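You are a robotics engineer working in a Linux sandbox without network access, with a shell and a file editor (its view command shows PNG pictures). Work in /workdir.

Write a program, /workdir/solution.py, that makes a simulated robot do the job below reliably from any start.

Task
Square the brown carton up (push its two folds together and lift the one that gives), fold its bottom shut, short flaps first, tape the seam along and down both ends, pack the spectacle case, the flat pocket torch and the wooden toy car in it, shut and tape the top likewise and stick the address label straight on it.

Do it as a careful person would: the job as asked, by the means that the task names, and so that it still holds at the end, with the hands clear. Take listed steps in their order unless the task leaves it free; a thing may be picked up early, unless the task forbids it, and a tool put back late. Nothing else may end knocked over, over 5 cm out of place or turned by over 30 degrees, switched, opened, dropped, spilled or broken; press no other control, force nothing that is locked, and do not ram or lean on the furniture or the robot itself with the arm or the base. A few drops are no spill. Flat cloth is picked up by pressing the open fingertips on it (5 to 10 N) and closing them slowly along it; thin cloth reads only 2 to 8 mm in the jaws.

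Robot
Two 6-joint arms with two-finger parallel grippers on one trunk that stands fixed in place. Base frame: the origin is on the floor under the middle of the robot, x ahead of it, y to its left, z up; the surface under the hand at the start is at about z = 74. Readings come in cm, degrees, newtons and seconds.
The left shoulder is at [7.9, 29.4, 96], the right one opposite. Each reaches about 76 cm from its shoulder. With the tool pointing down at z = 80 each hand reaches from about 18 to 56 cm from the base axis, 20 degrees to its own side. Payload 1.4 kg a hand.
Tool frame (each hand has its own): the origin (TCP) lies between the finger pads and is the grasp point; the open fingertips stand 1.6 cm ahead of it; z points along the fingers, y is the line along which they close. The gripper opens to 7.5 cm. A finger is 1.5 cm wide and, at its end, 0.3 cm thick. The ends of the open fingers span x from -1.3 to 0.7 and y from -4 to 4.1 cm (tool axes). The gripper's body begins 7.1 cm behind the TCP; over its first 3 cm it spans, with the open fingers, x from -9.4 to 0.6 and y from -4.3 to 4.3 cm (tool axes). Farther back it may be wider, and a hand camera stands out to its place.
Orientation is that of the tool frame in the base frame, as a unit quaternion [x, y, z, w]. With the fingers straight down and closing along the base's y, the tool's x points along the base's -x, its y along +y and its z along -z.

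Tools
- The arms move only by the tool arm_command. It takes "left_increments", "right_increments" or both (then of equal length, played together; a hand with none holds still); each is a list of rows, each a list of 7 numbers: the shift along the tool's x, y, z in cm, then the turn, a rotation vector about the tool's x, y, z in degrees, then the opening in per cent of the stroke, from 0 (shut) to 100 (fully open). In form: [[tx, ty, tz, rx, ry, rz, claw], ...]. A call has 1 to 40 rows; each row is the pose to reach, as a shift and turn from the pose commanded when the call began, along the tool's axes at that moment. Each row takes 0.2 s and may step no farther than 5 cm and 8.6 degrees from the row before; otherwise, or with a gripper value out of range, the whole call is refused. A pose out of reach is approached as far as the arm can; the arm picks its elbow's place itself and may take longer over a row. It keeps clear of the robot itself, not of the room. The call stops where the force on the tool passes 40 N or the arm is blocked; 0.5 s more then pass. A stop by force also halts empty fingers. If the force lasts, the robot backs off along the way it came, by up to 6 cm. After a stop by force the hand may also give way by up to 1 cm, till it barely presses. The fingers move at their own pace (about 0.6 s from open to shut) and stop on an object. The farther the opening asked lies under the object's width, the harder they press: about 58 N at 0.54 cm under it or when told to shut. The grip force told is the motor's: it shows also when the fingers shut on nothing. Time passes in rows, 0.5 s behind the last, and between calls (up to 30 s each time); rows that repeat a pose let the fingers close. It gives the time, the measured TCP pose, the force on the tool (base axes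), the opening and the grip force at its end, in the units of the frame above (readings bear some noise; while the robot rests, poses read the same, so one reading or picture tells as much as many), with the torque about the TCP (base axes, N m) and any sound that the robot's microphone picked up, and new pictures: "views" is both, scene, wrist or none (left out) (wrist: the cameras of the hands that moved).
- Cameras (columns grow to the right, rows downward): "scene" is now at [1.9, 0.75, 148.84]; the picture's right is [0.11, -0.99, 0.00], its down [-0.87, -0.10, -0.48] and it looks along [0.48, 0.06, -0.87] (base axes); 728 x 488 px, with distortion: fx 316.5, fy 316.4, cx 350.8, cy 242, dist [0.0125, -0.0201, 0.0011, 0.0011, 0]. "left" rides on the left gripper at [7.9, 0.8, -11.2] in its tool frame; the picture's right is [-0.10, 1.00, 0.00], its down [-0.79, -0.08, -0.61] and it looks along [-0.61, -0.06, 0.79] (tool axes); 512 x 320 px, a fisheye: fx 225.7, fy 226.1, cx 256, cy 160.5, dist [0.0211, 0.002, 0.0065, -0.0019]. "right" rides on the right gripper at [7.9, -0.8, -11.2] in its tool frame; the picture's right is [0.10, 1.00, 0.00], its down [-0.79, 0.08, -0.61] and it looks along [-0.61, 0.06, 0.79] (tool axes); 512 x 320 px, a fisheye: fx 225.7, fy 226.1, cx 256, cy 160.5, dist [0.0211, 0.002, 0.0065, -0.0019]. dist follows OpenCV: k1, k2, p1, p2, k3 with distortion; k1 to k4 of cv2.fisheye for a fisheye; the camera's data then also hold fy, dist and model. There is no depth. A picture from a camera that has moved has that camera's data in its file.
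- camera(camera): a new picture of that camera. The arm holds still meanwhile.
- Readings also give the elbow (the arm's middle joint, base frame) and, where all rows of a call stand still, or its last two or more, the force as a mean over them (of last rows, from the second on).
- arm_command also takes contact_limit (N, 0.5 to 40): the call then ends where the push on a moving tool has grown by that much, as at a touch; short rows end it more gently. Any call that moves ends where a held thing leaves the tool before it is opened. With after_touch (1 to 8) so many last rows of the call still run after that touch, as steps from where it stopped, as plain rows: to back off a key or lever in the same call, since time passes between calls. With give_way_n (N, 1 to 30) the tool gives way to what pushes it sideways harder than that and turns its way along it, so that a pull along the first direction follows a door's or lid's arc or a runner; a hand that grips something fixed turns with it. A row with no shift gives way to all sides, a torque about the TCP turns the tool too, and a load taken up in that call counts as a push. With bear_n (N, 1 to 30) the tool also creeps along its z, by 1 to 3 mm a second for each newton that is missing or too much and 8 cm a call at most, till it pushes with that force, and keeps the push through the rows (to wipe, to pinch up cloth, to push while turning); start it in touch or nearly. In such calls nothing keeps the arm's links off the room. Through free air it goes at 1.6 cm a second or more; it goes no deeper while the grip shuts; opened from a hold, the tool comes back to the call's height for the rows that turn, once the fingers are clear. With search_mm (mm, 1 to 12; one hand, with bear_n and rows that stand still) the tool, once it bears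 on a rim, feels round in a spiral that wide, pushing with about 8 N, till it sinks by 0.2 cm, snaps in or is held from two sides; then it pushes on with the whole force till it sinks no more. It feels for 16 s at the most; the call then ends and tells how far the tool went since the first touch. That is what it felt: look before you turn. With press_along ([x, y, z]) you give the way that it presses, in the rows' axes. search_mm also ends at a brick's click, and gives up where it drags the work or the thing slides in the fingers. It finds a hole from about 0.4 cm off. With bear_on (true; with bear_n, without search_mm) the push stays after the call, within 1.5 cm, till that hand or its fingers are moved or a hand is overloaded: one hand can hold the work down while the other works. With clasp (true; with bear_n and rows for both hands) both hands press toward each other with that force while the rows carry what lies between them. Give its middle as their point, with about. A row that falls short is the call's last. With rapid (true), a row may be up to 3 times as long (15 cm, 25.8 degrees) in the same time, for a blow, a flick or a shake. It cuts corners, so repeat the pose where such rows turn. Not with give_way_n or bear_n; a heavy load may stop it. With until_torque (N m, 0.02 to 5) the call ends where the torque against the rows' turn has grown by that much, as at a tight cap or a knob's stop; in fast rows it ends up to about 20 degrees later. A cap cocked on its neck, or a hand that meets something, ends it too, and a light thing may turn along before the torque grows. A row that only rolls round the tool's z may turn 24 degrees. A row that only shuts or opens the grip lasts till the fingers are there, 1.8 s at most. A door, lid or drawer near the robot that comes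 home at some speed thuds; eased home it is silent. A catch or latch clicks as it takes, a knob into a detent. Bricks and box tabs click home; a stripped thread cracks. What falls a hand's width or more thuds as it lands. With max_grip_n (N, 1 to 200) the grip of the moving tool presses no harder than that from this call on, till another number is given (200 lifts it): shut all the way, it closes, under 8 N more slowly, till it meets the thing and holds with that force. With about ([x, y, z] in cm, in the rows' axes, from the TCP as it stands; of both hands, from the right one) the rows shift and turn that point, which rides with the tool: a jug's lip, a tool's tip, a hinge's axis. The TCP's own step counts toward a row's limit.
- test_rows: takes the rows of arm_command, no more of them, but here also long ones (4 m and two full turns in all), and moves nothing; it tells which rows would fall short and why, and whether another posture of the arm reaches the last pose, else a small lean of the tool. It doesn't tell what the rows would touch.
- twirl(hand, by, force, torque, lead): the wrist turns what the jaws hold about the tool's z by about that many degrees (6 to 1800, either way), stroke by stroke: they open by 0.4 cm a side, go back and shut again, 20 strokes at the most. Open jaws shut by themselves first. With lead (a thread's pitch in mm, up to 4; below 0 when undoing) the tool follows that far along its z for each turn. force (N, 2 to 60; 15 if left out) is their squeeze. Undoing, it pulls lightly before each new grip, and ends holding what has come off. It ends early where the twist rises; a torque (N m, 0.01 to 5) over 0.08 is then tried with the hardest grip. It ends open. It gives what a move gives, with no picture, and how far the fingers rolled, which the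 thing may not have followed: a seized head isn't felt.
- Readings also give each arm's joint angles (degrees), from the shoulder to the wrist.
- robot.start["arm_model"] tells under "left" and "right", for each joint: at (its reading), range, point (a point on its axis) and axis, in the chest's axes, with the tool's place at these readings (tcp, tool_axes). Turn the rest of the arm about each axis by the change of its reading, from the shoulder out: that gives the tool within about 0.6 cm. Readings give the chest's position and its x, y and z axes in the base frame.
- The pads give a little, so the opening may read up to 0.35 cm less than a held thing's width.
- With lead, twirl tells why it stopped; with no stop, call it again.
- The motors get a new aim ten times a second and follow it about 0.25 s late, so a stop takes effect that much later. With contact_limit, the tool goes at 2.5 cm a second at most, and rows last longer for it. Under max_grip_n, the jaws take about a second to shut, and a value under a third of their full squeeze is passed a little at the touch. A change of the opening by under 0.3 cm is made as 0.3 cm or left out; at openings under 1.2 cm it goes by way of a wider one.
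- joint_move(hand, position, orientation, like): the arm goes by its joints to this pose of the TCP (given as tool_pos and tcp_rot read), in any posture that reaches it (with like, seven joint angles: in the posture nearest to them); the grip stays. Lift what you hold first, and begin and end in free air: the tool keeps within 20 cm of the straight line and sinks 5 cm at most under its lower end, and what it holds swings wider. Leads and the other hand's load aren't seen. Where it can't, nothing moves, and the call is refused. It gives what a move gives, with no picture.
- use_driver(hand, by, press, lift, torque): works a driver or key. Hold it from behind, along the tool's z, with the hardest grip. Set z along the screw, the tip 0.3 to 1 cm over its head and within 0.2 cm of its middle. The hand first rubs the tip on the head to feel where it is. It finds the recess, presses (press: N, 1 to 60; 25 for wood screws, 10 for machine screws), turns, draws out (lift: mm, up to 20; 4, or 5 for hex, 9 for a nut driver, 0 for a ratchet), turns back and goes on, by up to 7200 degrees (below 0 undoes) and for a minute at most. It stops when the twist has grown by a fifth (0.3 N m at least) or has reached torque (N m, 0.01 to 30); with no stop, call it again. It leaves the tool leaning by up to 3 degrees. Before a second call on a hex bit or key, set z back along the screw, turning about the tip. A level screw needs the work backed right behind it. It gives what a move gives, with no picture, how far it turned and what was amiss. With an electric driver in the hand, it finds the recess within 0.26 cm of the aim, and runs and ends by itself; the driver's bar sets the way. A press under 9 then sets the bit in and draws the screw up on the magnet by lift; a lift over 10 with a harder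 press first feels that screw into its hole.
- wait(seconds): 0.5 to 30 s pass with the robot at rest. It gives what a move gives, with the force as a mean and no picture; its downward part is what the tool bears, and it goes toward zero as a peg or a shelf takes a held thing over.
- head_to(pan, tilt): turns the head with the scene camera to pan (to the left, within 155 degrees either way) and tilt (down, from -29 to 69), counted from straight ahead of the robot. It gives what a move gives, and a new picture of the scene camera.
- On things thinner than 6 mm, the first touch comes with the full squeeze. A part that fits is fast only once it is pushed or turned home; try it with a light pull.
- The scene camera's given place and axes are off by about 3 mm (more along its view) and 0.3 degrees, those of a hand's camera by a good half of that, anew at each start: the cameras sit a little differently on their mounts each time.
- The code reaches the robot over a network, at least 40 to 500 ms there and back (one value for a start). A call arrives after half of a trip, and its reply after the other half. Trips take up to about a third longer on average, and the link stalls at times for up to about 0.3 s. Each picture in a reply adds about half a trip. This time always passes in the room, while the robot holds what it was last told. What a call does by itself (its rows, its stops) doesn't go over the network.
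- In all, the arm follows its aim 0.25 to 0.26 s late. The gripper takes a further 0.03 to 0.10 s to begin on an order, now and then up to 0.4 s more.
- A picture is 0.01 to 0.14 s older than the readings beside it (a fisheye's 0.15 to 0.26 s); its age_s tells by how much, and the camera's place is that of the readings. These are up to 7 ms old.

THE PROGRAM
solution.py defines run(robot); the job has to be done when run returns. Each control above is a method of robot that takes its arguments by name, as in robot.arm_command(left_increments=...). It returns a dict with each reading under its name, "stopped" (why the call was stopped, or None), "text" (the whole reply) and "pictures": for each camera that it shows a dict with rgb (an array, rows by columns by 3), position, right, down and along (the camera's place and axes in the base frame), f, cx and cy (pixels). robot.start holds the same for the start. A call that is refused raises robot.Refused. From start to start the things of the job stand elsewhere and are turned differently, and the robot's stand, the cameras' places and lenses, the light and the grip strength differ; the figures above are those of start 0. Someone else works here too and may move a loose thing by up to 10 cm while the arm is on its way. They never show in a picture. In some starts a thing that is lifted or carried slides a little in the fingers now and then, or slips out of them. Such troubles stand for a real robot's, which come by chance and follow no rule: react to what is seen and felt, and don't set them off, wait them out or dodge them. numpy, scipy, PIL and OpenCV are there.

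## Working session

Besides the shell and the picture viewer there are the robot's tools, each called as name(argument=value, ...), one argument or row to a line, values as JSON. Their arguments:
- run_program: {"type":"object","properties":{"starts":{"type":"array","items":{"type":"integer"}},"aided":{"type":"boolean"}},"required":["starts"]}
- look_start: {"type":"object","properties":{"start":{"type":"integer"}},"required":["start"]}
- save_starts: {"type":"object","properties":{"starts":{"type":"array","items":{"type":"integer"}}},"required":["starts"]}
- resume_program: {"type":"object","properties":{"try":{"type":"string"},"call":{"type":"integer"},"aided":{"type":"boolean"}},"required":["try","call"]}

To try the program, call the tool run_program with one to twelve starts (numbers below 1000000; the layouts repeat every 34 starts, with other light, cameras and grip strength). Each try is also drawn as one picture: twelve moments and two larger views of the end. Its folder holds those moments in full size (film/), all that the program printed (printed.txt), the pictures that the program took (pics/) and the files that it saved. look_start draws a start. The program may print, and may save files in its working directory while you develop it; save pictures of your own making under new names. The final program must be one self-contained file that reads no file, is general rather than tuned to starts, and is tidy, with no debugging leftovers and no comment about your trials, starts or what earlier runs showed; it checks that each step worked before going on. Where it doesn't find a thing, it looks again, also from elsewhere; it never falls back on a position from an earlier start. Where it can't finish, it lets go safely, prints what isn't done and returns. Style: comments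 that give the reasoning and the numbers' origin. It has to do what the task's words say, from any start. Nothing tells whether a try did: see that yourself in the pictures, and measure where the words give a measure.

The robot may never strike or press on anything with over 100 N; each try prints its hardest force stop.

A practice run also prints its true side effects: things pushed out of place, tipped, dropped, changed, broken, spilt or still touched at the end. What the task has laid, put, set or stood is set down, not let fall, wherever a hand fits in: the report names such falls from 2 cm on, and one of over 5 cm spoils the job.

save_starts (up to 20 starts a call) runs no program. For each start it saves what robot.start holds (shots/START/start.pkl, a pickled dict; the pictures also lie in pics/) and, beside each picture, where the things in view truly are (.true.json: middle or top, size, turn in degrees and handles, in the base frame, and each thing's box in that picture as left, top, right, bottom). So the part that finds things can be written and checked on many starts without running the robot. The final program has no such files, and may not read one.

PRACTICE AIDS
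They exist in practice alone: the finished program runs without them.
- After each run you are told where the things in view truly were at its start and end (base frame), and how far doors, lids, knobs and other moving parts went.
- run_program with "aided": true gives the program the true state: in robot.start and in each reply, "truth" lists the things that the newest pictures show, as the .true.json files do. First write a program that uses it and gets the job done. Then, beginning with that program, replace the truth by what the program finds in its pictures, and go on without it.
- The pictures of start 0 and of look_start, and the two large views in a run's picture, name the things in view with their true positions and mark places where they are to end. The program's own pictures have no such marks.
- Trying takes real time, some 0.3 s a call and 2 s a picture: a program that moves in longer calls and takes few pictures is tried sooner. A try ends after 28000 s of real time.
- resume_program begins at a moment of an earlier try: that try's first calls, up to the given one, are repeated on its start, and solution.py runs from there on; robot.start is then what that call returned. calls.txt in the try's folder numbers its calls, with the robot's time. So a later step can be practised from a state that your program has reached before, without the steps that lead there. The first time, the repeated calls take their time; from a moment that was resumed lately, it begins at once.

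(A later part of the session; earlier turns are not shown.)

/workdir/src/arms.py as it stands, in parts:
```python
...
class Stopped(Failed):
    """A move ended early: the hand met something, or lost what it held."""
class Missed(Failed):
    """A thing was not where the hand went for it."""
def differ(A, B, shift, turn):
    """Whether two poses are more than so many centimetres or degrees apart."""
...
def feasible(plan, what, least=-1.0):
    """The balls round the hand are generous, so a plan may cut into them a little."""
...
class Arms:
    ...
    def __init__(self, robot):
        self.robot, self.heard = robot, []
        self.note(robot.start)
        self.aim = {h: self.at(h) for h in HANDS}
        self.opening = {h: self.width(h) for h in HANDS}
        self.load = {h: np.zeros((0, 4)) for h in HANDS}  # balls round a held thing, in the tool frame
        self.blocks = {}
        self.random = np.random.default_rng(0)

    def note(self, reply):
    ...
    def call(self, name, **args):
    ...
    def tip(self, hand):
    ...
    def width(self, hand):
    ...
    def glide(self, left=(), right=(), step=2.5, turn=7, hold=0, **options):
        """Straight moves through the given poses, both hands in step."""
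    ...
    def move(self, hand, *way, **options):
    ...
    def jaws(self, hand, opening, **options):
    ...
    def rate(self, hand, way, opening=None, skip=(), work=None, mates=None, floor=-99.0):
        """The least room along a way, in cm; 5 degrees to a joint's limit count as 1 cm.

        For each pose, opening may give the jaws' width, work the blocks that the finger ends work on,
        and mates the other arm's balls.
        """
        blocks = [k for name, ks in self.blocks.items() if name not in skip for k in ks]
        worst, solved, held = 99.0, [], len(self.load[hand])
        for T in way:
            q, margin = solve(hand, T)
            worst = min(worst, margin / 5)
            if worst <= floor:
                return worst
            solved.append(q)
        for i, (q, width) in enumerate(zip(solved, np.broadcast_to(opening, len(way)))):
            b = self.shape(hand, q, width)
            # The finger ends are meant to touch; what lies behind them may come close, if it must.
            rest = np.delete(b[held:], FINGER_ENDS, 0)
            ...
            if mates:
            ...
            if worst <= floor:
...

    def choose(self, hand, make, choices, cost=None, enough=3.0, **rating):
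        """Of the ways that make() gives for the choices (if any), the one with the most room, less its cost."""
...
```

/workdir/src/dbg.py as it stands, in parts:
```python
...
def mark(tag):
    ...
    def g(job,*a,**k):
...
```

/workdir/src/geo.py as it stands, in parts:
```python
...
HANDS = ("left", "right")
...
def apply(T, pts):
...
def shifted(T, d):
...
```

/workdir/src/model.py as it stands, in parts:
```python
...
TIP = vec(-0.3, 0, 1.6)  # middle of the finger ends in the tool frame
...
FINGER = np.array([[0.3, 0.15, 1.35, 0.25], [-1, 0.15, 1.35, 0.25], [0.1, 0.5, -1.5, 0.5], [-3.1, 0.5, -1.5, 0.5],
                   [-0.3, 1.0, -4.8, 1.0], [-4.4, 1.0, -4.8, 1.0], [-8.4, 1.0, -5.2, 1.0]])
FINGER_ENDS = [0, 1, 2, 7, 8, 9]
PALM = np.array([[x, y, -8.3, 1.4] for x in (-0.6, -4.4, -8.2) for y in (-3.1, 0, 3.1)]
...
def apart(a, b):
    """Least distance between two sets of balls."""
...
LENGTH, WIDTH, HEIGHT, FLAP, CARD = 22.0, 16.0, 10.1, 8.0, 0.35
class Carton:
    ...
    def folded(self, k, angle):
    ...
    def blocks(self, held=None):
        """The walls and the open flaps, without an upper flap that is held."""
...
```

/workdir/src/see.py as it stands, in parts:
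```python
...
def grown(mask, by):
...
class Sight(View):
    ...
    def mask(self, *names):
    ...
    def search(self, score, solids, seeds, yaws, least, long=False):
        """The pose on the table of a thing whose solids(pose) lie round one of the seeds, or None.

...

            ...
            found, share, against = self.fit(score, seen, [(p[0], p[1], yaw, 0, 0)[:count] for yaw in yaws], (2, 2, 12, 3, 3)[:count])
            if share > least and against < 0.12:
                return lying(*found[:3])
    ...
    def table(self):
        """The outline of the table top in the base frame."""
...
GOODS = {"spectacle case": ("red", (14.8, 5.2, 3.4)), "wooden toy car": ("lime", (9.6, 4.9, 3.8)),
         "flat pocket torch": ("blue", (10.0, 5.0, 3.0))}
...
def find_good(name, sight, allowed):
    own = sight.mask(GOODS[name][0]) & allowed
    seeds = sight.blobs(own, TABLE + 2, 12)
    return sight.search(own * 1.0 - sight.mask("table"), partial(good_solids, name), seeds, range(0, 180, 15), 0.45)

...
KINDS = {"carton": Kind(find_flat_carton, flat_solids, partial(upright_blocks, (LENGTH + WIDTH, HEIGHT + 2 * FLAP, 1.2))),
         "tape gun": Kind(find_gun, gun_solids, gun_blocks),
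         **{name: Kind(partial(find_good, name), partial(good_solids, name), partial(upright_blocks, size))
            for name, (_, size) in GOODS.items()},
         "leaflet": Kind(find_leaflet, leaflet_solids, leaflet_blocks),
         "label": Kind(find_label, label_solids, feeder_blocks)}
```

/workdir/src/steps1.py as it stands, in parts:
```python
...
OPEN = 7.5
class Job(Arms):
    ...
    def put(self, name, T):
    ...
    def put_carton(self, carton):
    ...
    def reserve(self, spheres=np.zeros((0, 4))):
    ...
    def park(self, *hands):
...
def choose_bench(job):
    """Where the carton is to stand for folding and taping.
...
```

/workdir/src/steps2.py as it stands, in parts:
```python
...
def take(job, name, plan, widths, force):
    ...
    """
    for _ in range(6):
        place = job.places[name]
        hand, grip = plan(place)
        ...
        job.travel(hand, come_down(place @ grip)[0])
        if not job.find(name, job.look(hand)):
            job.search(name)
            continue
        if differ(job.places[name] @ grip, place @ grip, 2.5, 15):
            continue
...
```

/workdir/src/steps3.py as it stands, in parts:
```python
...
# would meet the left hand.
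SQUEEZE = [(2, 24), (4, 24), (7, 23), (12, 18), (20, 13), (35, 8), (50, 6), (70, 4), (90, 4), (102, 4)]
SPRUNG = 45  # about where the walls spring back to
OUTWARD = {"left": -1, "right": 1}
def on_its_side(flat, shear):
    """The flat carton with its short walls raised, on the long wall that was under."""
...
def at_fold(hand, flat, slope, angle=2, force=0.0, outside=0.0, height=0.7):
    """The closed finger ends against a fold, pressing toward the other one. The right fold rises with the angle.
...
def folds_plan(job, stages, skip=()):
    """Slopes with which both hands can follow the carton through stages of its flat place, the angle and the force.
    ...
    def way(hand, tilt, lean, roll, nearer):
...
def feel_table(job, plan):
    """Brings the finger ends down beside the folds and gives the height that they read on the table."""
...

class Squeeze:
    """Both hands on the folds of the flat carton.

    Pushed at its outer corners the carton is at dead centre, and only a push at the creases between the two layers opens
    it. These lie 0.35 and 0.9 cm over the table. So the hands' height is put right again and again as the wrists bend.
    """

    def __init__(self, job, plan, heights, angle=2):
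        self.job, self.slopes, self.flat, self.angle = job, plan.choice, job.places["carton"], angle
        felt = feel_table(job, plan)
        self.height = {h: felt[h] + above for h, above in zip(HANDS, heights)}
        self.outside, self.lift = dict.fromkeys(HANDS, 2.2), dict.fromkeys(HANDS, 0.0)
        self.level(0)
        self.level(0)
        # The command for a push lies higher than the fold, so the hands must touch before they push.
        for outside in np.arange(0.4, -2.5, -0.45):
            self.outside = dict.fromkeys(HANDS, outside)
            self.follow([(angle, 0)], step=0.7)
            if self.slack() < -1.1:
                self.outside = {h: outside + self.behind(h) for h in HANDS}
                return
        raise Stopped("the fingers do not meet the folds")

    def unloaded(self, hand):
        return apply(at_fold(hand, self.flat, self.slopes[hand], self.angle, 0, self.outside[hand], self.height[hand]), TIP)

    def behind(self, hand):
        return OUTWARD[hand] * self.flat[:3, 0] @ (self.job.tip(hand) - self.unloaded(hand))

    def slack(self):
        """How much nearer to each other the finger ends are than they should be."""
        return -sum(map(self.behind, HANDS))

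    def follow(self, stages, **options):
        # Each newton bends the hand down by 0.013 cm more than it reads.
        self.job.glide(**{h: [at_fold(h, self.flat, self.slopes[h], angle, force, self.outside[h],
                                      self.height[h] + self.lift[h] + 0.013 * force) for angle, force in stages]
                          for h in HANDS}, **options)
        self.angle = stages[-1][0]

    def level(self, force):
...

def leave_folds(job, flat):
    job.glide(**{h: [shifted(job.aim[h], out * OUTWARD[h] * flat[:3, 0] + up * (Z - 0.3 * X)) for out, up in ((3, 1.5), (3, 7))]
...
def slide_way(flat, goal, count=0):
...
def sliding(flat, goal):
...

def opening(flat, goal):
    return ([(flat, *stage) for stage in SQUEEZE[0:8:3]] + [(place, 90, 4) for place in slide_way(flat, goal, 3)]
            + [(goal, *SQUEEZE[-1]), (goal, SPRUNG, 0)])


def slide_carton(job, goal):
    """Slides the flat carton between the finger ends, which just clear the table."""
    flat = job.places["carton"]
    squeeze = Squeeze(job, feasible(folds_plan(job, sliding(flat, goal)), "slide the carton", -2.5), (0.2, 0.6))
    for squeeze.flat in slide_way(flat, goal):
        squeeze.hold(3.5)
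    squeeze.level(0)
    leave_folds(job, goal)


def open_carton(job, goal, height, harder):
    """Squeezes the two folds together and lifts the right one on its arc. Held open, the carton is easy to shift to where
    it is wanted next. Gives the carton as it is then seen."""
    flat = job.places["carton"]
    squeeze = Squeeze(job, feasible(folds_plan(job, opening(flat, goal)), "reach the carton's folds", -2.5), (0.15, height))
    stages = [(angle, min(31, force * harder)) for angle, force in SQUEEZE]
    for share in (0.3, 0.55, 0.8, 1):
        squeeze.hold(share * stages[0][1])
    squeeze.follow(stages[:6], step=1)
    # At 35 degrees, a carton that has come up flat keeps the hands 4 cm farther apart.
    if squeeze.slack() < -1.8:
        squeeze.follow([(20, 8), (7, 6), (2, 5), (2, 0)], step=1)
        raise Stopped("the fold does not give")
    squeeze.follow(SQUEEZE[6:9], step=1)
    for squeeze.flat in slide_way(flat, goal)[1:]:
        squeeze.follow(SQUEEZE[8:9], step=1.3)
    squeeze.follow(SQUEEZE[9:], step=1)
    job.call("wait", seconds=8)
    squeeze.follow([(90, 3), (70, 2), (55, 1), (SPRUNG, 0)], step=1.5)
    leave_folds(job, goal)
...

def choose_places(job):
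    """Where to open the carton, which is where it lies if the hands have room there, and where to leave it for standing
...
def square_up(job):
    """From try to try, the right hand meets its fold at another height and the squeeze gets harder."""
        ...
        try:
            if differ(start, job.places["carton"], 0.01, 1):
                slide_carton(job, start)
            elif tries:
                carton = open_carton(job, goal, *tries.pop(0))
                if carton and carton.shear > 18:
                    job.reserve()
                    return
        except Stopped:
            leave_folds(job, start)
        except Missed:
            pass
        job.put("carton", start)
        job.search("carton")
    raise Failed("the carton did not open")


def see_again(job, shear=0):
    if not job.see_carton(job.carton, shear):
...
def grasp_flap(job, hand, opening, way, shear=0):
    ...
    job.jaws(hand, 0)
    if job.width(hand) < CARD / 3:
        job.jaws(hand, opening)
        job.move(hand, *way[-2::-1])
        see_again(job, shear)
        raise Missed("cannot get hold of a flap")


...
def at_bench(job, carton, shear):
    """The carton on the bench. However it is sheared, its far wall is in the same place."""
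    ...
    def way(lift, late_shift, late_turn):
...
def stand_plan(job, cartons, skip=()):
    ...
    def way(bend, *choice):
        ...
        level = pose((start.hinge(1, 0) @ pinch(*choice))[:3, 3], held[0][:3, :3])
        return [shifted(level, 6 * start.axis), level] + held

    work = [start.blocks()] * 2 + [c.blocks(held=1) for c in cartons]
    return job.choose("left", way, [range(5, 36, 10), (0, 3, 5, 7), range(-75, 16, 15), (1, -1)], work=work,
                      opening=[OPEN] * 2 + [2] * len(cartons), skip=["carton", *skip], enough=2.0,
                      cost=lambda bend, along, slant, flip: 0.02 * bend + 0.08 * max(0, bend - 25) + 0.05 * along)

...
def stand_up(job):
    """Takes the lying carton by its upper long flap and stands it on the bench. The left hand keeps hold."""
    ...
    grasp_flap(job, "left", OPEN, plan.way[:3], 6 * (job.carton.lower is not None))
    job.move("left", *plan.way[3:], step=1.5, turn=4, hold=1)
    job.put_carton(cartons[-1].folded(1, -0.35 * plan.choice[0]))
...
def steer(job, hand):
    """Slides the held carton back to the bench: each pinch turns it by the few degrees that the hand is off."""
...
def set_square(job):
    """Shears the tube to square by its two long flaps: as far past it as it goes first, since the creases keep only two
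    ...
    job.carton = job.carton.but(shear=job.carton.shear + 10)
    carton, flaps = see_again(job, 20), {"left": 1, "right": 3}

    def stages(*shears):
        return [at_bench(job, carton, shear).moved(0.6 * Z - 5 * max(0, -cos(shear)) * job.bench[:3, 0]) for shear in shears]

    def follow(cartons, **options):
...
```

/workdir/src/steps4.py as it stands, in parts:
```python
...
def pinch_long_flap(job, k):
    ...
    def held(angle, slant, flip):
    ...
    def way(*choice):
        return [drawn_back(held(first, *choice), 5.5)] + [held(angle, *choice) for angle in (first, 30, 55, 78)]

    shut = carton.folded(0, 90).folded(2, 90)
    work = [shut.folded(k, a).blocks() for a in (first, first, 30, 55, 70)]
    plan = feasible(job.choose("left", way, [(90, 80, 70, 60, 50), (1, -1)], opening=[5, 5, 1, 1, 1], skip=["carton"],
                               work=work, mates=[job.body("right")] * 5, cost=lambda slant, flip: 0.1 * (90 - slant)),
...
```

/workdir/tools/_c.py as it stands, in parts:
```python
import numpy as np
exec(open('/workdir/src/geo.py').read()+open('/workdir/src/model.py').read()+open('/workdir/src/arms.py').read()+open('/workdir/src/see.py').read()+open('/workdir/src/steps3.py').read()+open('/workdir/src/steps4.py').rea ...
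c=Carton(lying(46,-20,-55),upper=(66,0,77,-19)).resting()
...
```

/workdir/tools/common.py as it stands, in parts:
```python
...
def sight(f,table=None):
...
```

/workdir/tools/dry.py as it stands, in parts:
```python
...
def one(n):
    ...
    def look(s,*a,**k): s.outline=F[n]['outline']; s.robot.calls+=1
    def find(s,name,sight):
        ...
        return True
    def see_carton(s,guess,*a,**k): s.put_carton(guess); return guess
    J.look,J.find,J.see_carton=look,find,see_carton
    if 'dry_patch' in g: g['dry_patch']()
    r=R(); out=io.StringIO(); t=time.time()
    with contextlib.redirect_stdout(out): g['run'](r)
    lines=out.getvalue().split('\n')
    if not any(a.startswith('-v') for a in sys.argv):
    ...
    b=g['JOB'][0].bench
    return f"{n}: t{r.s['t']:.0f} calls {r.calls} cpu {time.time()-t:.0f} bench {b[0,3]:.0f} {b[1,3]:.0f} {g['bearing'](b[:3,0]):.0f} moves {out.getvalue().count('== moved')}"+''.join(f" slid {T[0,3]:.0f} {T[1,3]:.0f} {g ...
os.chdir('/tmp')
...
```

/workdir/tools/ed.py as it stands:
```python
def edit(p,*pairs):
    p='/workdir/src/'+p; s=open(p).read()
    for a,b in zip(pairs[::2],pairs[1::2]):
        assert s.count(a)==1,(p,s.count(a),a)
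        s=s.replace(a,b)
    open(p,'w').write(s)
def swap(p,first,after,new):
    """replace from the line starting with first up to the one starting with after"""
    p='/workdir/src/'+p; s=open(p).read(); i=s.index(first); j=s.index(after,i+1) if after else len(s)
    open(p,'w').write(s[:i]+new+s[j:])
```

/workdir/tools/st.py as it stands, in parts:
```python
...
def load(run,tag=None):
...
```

View /tmp/m.png

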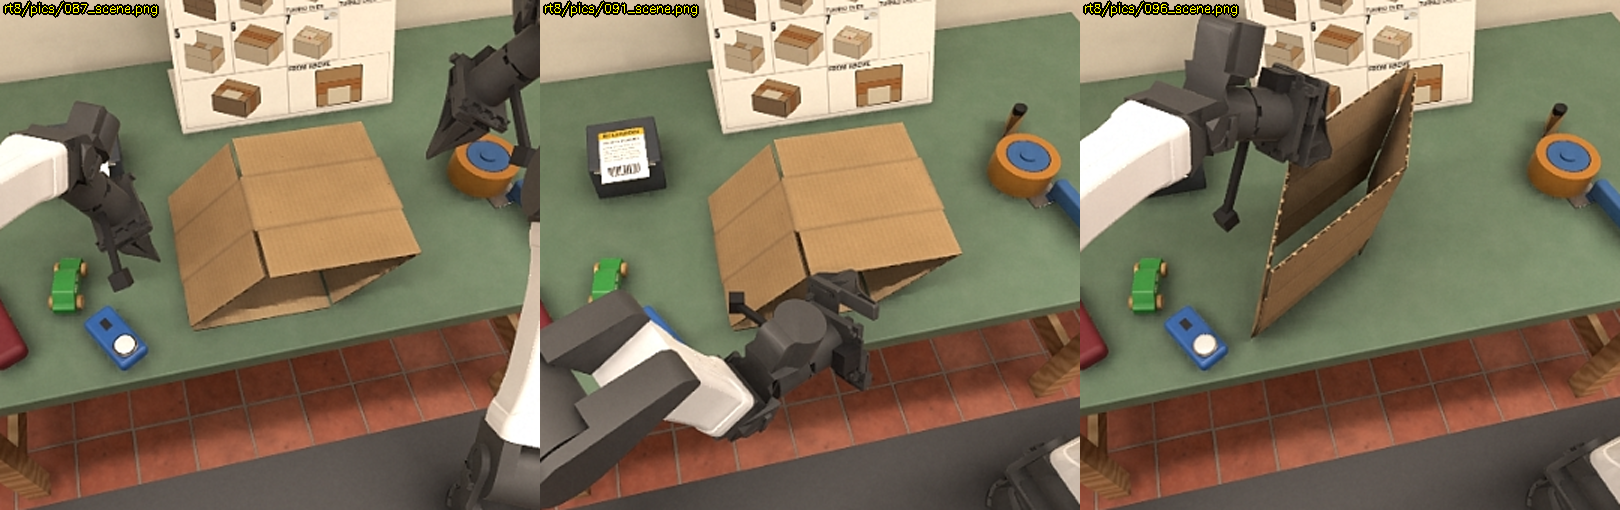

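```bash
cd /workdir && cat > /tmp/e.py <<'E'
exec(open('/workdir/tools/ed.py').read())
edit('model.py','''                   [-0.3, 1.0, -4.8, 1.0], [-4.4, 1.0, -4.8, 1.0], [-8.4, 1.0, -5.2, 1.0]])
FINGER_ENDS = [0, 1, 2, 7, 8, 9]''','''                   [-1.5, 0.5, -1.5, 0.5], *([x, 0.7, -3.1, 0.7] for x in (-0.1, -1.9, -3.7, -5.5)),
                   *([x, 1.0, -4.8, 1.0] for x in (-0.3, -2.3, -4.4, -6.4)), [-8.4, 1.0, -5.2, 1.0]])
FINGER_ENDS = [i + first for first in (0, len(FINGER)) for i in range(3)]''')
edit('see.py','if share > least and against < 0.12:','if share > least and against < max(0.12, 0.25 * share):')
edit('see.py','''    own = sight.mask(GOODS[name][0]) & allowed
''','''    # Closing the mask fills the highlights in, which are as pale as the table.
    own = ~grown(~grown(sight.mask(GOODS[name][0]) & allowed, 3), 3)
''','''return sight.search(own * 1.0 - sight.mask("table"), partial(good_solids''','''return sight.search(own * 1.0 - (sight.mask("table") & ~own), partial(good_solids''')
edit('steps2.py','''    for _ in range(6):
        place = job.places[name]''','''    fresh = False
    for _ in range(6):
        place = job.places[name]''','''        if not job.find(name, job.look(hand)):
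            job.search(name)
            continue
''','''        if not job.find(name, job.look(hand)) and not fresh:
            job.search(name)
            fresh = True
            continue
        fresh = False
''')
edit('arms.py','''        self.blocks = {}
''','''        self.blocks = {}
        self.missed = []  # poses in which the jaws have just failed to get hold
''','''        worst, solved, held = 99.0, [], len(self.load[hand])
''','''        solved, held = [], len(self.load[hand])
        worst = 99.0 if all(differ(T, bad, 1.5, 10) for T in way for bad in self.missed) else -0.5
''')
edit('steps3.py','''    if job.width(hand) < CARD / 3:
        job.jaws(hand, opening)
        job.move(hand, *way[-2::-1])
        see_again(job, shear)
        raise Missed("cannot get hold of a flap")
''','''    if not CARD / 3 < job.width(hand) < 1:
        job.missed.append(way[-1])
        job.jaws(hand, opening)
        job.move(hand, *way[-2::-1])
        see_again(job, shear)
        raise Missed("cannot get hold of a flap")
    job.missed.clear()
''')
edit('steps3.py','''SQUEEZE = [(2, 24), (4, 24), (7, 23), (12, 18), (20, 13), (35, 8), (50, 6), (70, 4), (90, 4), (102, 4)]''',
'''SQUEEZE = [(2, 24), (4, 24), (7, 23), (15, 16), (22, 12), (35, 8), (50, 6), (70, 4), (90, 4), (102, 4)]''')
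swap('steps3.py','class Squeeze:','def leave_folds','''class Squeeze:
    """Both hands on the folds of the flat carton.

    Pushed at its outer corners the carton is at dead centre, and only a push at the creases between the two layers opens
    it. These lie 0.35 and 0.9 cm over the table. So the hands' height is put right again and again as the wrists bend.
    """

    def __init__(self, job, plan, heights):
        self.job, self.slopes, self.flat, self.angle = job, plan.choice, job.places["carton"], 2
        felt = feel_table(job, plan)
        # A leaning hand that drags on the table digs in, so the hands keep above it till they have met the folds.
        job.glide(**{h: [shifted(job.aim[h], Z)] for h in HANDS})
        self.height = {h: felt[h] + max(above, 0.45) for h, above in zip(HANDS, heights)}
        self.outside, self.lift = dict.fromkeys(HANDS, 2.2), dict.fromkeys(HANDS, 0.3)
        self.level(0)
        self.level(0)
        # The command for a push lies higher than the fold, so the hands must touch before they push.
        for outside in np.arange(0.4, -2.5, -0.45):
            self.outside = dict.fromkeys(HANDS, outside)
            self.follow([(2, 0)], step=0.7)
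            if self.slack() < -1.1:
                self.outside = {h: outside + self.behind(h) for h in HANDS}
                self.height = {h: felt[h] + above for h, above in zip(HANDS, heights)}
                return
        raise Stopped("the fingers do not meet the folds")

    def unloaded(self, hand):
        return apply(at_fold(hand, self.flat, self.slopes[hand], self.angle, 0, self.outside[hand], self.height[hand]), TIP)

    def behind(self, hand):
        return OUTWARD[hand] * self.flat[:3, 0] @ (self.job.tip(hand) - self.unloaded(hand))

    def slack(self):
        """How much nearer to each other the finger ends are than they should be."""
        return -sum(map(self.behind, HANDS))

    def follow(self, stages, **options):
        # Each newton bends the hand down by 0.013 cm more than it reads.
        self.job.glide(**{h: [at_fold(h, self.flat, self.slopes[h], angle, force, self.outside[h],
                                      self.height[h] + self.lift[h] + 0.013 * force) for angle, force in stages]
                          for h in HANDS}, **options)
        self.angle = stages[-1][0]

    def level(self, force):
        self.follow([(self.angle, force)], step=0.7)
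        for h in HANDS:
            self.lift[h] += np.clip(self.unloaded(h)[2] + 0.013 * force - self.job.tip(h)[2], -0.4, 0.4)

    def hold(self, force):
        self.level(force)
        if self.slack() > 1 + force / 12:
            raise Stopped("a finger has slid over its fold")

    def carry(self, goal, force, up):
        """Takes the carton to another place, so far above the table."""
        self.height = {h: z + up for h, z in self.height.items()}
        for self.flat in [self.flat] * (up > 0) + slide_way(self.flat, goal):
            self.job.put("carton", self.flat)
            self.hold(force)
        self.height = {h: z - up for h, z in self.height.items()}


''')
swap('steps3.py','def opening(','def choose_places','''def opening(flat, goal):
    return ([(flat, *SQUEEZE[0])] + [(place, *SQUEEZE[3]) for place in slide_way(flat, goal, 3)]
            + [(goal, *stage) for stage in SQUEEZE[6::3]] + [(goal, 80, 4), (goal, SPRUNG, 0)])


def slide_carton(job, goal):
    """Slides the flat carton between the finger ends, which just clear the table."""
    plan = feasible(folds_plan(job, sliding(job.places["carton"], goal)), "slide the carton", -2.5)
    squeeze = Squeeze(job, plan, (0.35, 0.6))
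    squeeze.carry(goal, 3.5, 0)
    squeeze.level(0)


def open_carton(job, goal, height, harder):
    """Squeezes the two folds together and lifts the right one on its arc. Once the folds have opened a little they are
    grooves that hold the finger ends, and the carton can be carried by them to where it is wanted next."""
    flat = job.places["carton"]
    squeeze = Squeeze(job, feasible(folds_plan(job, opening(flat, goal)), "reach the carton's folds", -2.5), (0.15, height))
    stages = [(angle, min(31, force * harder)) for angle, force in SQUEEZE]
    for share in (0.3, 0.55, 0.8, 1):
        squeeze.hold(share * stages[0][1])
    squeeze.follow(stages[:4], step=1)
    if differ(flat, goal, 0.01, 1):
        squeeze.carry(goal, stages[3][1], 1.0)
    squeeze.follow(stages[3:7], step=1)
    # At 50 degrees, a carton that has come up flat keeps the hands 3.7 cm farther apart.
    if squeeze.slack() < -1.5:
        return squeeze.follow([(35, 6), (20, 6), (7, 6), (2, 5), (2, 0)], step=1)
    squeeze.follow(SQUEEZE[7:], step=1)
    job.call("wait", seconds=8)
    squeeze.follow([(90, 3), (70, 2), (55, 1), (SPRUNG, 0)], step=1.5)


''')
edit('steps3.py','''        try:
            if differ(start, job.places["carton"], 0.01, 1):
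                slide_carton(job, start)
            elif tries:
                carton = open_carton(job, goal, *tries.pop(0))
                if carton and carton.shear > 18:
                    job.reserve()
                    return
        except Stopped:
            leave_folds(job, start)
        except Missed:
            pass
        job.put("carton", start)
        job.search("carton")
''','''        try:
            if differ(start, job.places["carton"], 0.01, 1):
                slide_carton(job, start)
            elif tries:
                open_carton(job, goal, *tries.pop(0))
        except Missed:
            job.search("carton")
            continue
        except Stopped:
            pass
        flat = job.places["carton"]
        leave_folds(job, flat)
        if job.see_carton(on_its_side(flat, 25), shear=23) and job.carton.shear > 18:
            return job.reserve()
        job.put("carton", flat)
        job.search("carton")
''')
edit('steps3.py','''        return [shifted(level, 6 * start.axis), level] + held

    work = [start.blocks()] * 2 + [c.blocks(held=1) for c in cartons]
    return job.choose("left", way, [range(5, 36, 10), (0, 3, 5, 7), range(-75, 16, 15), (1, -1)], work=work,
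                      opening=[OPEN] * 2 + [2] * len(cartons),''','''        return [shifted(level, 6 * start.axis), level, held[0]] + held

    work = [start.blocks()] * 2 + [c.blocks(held=1) for c in cartons[:1] + cartons]
    return job.choose("left", way, [range(5, 36, 10), (-3, 0, 3, 5, 7), range(-75, 16, 15), (1, -1)], work=work,
                      opening=[OPEN, OPEN, 4] + [1] * len(cartons),''','''job.move("left", *plan.way[3:], step=1.5, turn=4, hold=1)''','''job.move("left", *plan.way[4:], step=1.5, turn=4, hold=1)''',
'''cost=lambda bend, along, slant, flip: 0.02 * bend + 0.08 * max(0, bend - 25) + 0.05 * along)''','''cost=lambda bend, along, slant, flip: 0.02 * bend + 0.08 * max(0, bend - 25) + 0.05 * abs(along))''')
edit('steps3.py','''    carton, flaps = see_again(job, 20), {"left": 1, "right": 3}
''','''    carton, flaps = see_again(job, 20), {"left": 1, "right": 3}
    if differ(carton.T, at_bench(job, carton, carton.shear).T, 2, 6):
        steer(job, "left")
        carton = see_again(job, 10)
''')
E
./py /tmp/e.py; cat > src/e46.py <<'E'
def main(job):
    job.search(*KINDS); job.bench=choose_bench(job); mark('survey')
    square_up(job); job.park('right'); stand_up(job); set_square(job)
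E
grep -n "slid" tools/dry.py | head -3
python3 - <<'E'
s=open('/workdir/tools/dry.py').read()
s=s.replace("def see_carton(s,guess,*a,**k): s.put_carton(guess); return guess","""def see_carton(s,guess,*a,**k):
        if k.get('shear')==23:
            if not opened: return None
            guess=g['on_its_side'](s.places['carton'],46)
        s.put_carton(guess); return guess
    opened=[]; _oc=g['open_carton']; g['open_carton']=lambda job,goal,*a:(opened.append((job.places['carton'],goal)),_oc(job,goal,*a))""")
s=s.replace("""for T in slid)+""","""for T in slid)+''.join(' open %d %d %d'%(A[0,3],A[1,3],g['bearing'](A[:3,0]))+(' -> %d %d %d'%(B[0,3],B[1,3],g['bearing'](B[:3,0])) if g['differ'](A,B,.1,1) else '') for A,B in opened)+""")
open('/workdir/tools/dry.py','w').write(s)
E
./build e46; time LIM=0.5 ./py tools/dry.py -h
```

```text
28:    J=g['Job']; slid=[]; _sl=g['slide_carton']
29:    g['slide_carton']=lambda job,goal:(_sl(job,goal),slid.append(goal))
32:        if name not in s.places: s.put(name,slid[-1] if name=='carton' and slid else F[n][NAMES.get(name,name)])
0: cpu 18 46 -23 -57 moves 0 open 37 -19 -89 -> 41 -22 -119 | 1: cpu 6 46 -23 -57 moves 3 open 50 -17 -82 -> 50 -18 -100 | 2: cpu 74 46 -23 -57 moves 2 slid 50 -26 -80 open 50 -26 -80 -> 41 -30 -119 | 3: cpu 4 46 -23 -57 moves 0 open 46 -24 -89 -> 50 -22 -100 | 4: cpu 28 46 -23 -57 moves 1 open 37 -29 -87 -> 50 -30 -90 | 5: cpu 2 46 -23 -57 moves 2 open 52 -24 -85 | 6: cpu 29 46 -23 -57 moves 1 open 36 -26 -94 -> 41 -30 -119 | 7: cpu 9 46 -23 -57 moves 2 slid 50 -22 -70 open 50 -22 -70 -> 50 -22 -100 | 8: cpu 2 47 -23 -56 moves 1 open 52 -24 -88 | 9: cpu 16 41 -25 -60 moves 0 open 34 -17 -87 -> 44 -22 -100 | 10: cpu 2 46 -23 -57 moves 1 open 50 -27 -111 | 11: cpu 2 46 -23 -57 moves 2 open 50 -25 -108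 | 12: cpu 9 38 -26 -63 moves 1 open 37 -21 -73 -> 38 -10 -119 | 13: cpu 2 46 -23 -57 moves 2 open 52 -31 -85 | 14: cpu 2 47 -23 -56 moves 1 open 50 -21 -95 | 15: cpu 31 46 -23 -57 moves 2 open 37 -31 -109 -> 44 -26 -119 | 16: cpu 2 46 -23 -57 moves 2 open 52 -30 -101 | 17: cpu 10 46 -23 -57 moves 2 open 40 -22 -72 -> 50 -22 -100 | 18: cpu 2 47 -23 -56 moves 1 open 54 -24 -78 | 19: cpu 9 46 -23 -57 moves 2 open 44 -17 -62 -> 50 -18 -100 | 20: cpu 6 46 -23 -57 moves 1 open 50 -18 -66 -> 50 -18 -100 | 21: cpu 3 46 -23 -57 moves 2 open 41 -19 -128 | 22: cpu 23 43 -24 -59 moves 1 open 35 -35 -85 -> 38 -30 -119 | 23: cpu 12 46 -23 -57 moves 1 open 39 -36 -84 -> 50 -30 -90 | 24: cpu 2 46 -23 -57 moves 1 open 52 -24 -89 | 25: cpu 30 42 -25 -60 moves 2 open 34 -37 -73 -> 44 -26 -100 | 26: cpu 24 46 -23 -57 moves 3 open 47 -31 -74 -> 50 -30 -100 | 27: cpu 10 46 -23 -57 moves 1 open 46 -23 -83 -> 47 -22 -110 | 28: cpu 35 45 -23 -58 moves 1 open 37 -17 -82 -> 41 -30 -119 | 29: cpu 10 46 -23 -57 moves 1 open 45 -22 -69 -> 50 -22 -100 | 30: cpu 24 46 -23 -57 moves 2 open 36 -31 -96 -> 50 -30 -90 | 31: cpu 37 44 -24 -58 moves 2 open 39 -21 -83 -> 44 -14 -100 | 32: cpu 3 46 -23 -57 moves 3 open 51 -30 -86 | 33: cpu 34 43 -24 -59 moves 3 open 34 -28 -84 -> 44 -22 -100
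reach the carton's folds l wooden toy car@1 r tape gun@1 => 0:0.3 
reach the carton's folds l label@7 r own@5 => 2:-0.4 6:-1.2 
move the flat pocket torch  => 8:0.0 
stand the carton up l own@0 => 9:-0.2 25:-0.2 31:-0.2 33:-0.2 
reach the carton's folds l label@5 r own@5 => 12:-0.6 
stand the carton up l work6/ball23@7 => 12:-0.9 
reach the carton's folds l label@7 r q3@0 => 22:0.2 
stand the carton up l work6/ball23@9 => 22:-0.9 
reach the carton's folds l label@7 r reach@0 => 25:-1.6 
reach the carton's folds l label@7 r tape gun@1 => 31:-1.2 
reach the carton's folds l own@1 r q3@0 => 33:0.3 
real	4m21.996s
user	8m31.044s
sys	0m0.416s
```

```bash
cd /workdir && ./build e40 && ./py tools/dry.py 3 8
```

```text
take a long flap l work4/ball4@4 => 3:-1.7 8:-1.7 
take a long flap l work10/ball18@4 => 3:-1.7 8:-1.7 
take a long flap l work3/ball4@4 => 3:-1.7 8:-1.7 
take a long flap l work7/ball18@4 => 3:-1.7 8:-1.7 
move the flat pocket torch  => 8:0.0 
```

```bash
cd /workdir && cat > /tmp/e.py <<'E'
exec(open('/workdir/tools/ed.py').read())
edit('steps4.py','''    work = [shut.folded(k, a).blocks() for a in (first, first, 30, 55, 70)]
''','''    work = [shut.blocks()] * 2 + [shut.blocks(held=k)] * 3
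''')
E
./py /tmp/e.py; ./build e40 && LIM=1 ./py tools/dry.py 3 9
```

```text
take the near flap r mate@1 => 3:0.7 
fold a short flap l mate@5 => 3:0.9 
take a long flap l work5/ball19@4 => 3:-0.6 9:-0.6 
take a long flap l work6/ball5@4 => 3:-0.6 9:-0.6 
take a long flap l work3/ball19@4 => 3:-0.6 9:-0.6 
take a long flap l work4/ball5@4 => 3:-0.6 9:-0.6 
stand the carton up l own@0 => 9:-0.2 
take the near flap r q3@0 => 9:0.6 
hold the short flaps r mate@2 => 9:0.9 9:0.9 
clasp the carton l own@0 r work0/ball34@2 => 9:0.8 
stand the carton up l work5/ball40@1 => 9:0.9 
reach the wooden toy car  => 9:0.8 
```

```bash
cd /workdir && cat > /tmp/e.py <<'E'
exec(open('/workdir/tools/ed.py').read())
edit('steps4.py','''    shut = carton.folded(0, 90).folded(2, 90)
    work = [shut.blocks()] * 2 + [shut.blocks(held=k)] * 3
''','''    shut = carton.folded(0, 90).folded(2, 90)
    work = [shut.blocks()] * 2 + [shut.blocks(held=k)] * 2 + [shut.folded(0, 120).folded(2, 120).blocks(held=k)]
''')
E
./py /tmp/e.py; ./build e40 && LIM=1.5 ./py tools/dry.py 3 9 | grep long
```

```text
take a long flap l work5/ball19@4 => 3:-0.6 9:-0.6 
take a long flap l work6/ball5@4 => 3:-0.6 9:-0.6 
take a long flap l work3/ball19@4 => 3:-0.6 9:-0.6 
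take a long flap l work4/ball5@4 => 3:-0.6 9:-0.6 
```

```bash
cd /workdir && cat > /tmp/e.py <<'E'
exec(open('/workdir/tools/ed.py').read())
edit('steps4.py','''    work = [shut.blocks()] * 2 + [shut.blocks(held=k)] * 2 + [shut.folded(0, 120).folded(2, 120).blocks(held=k)]
''','''    work = [shut.blocks()] * 2 + [shut.blocks(held=k)] * 2 + [[]]
''','for angle in (first, 30, 55, 78)]','for angle in (first, 30, 62, 78)]')
E
./py /tmp/e.py; ./build e40 && LIM=1.5 ./py tools/dry.py 3 9 | grep -E "long|FAIL"
```

```text
take a long flap l q3@4 => 3:1.2 9:0.7 
take a long flap l own@0 => 3:0.6 9:-0.1 
```

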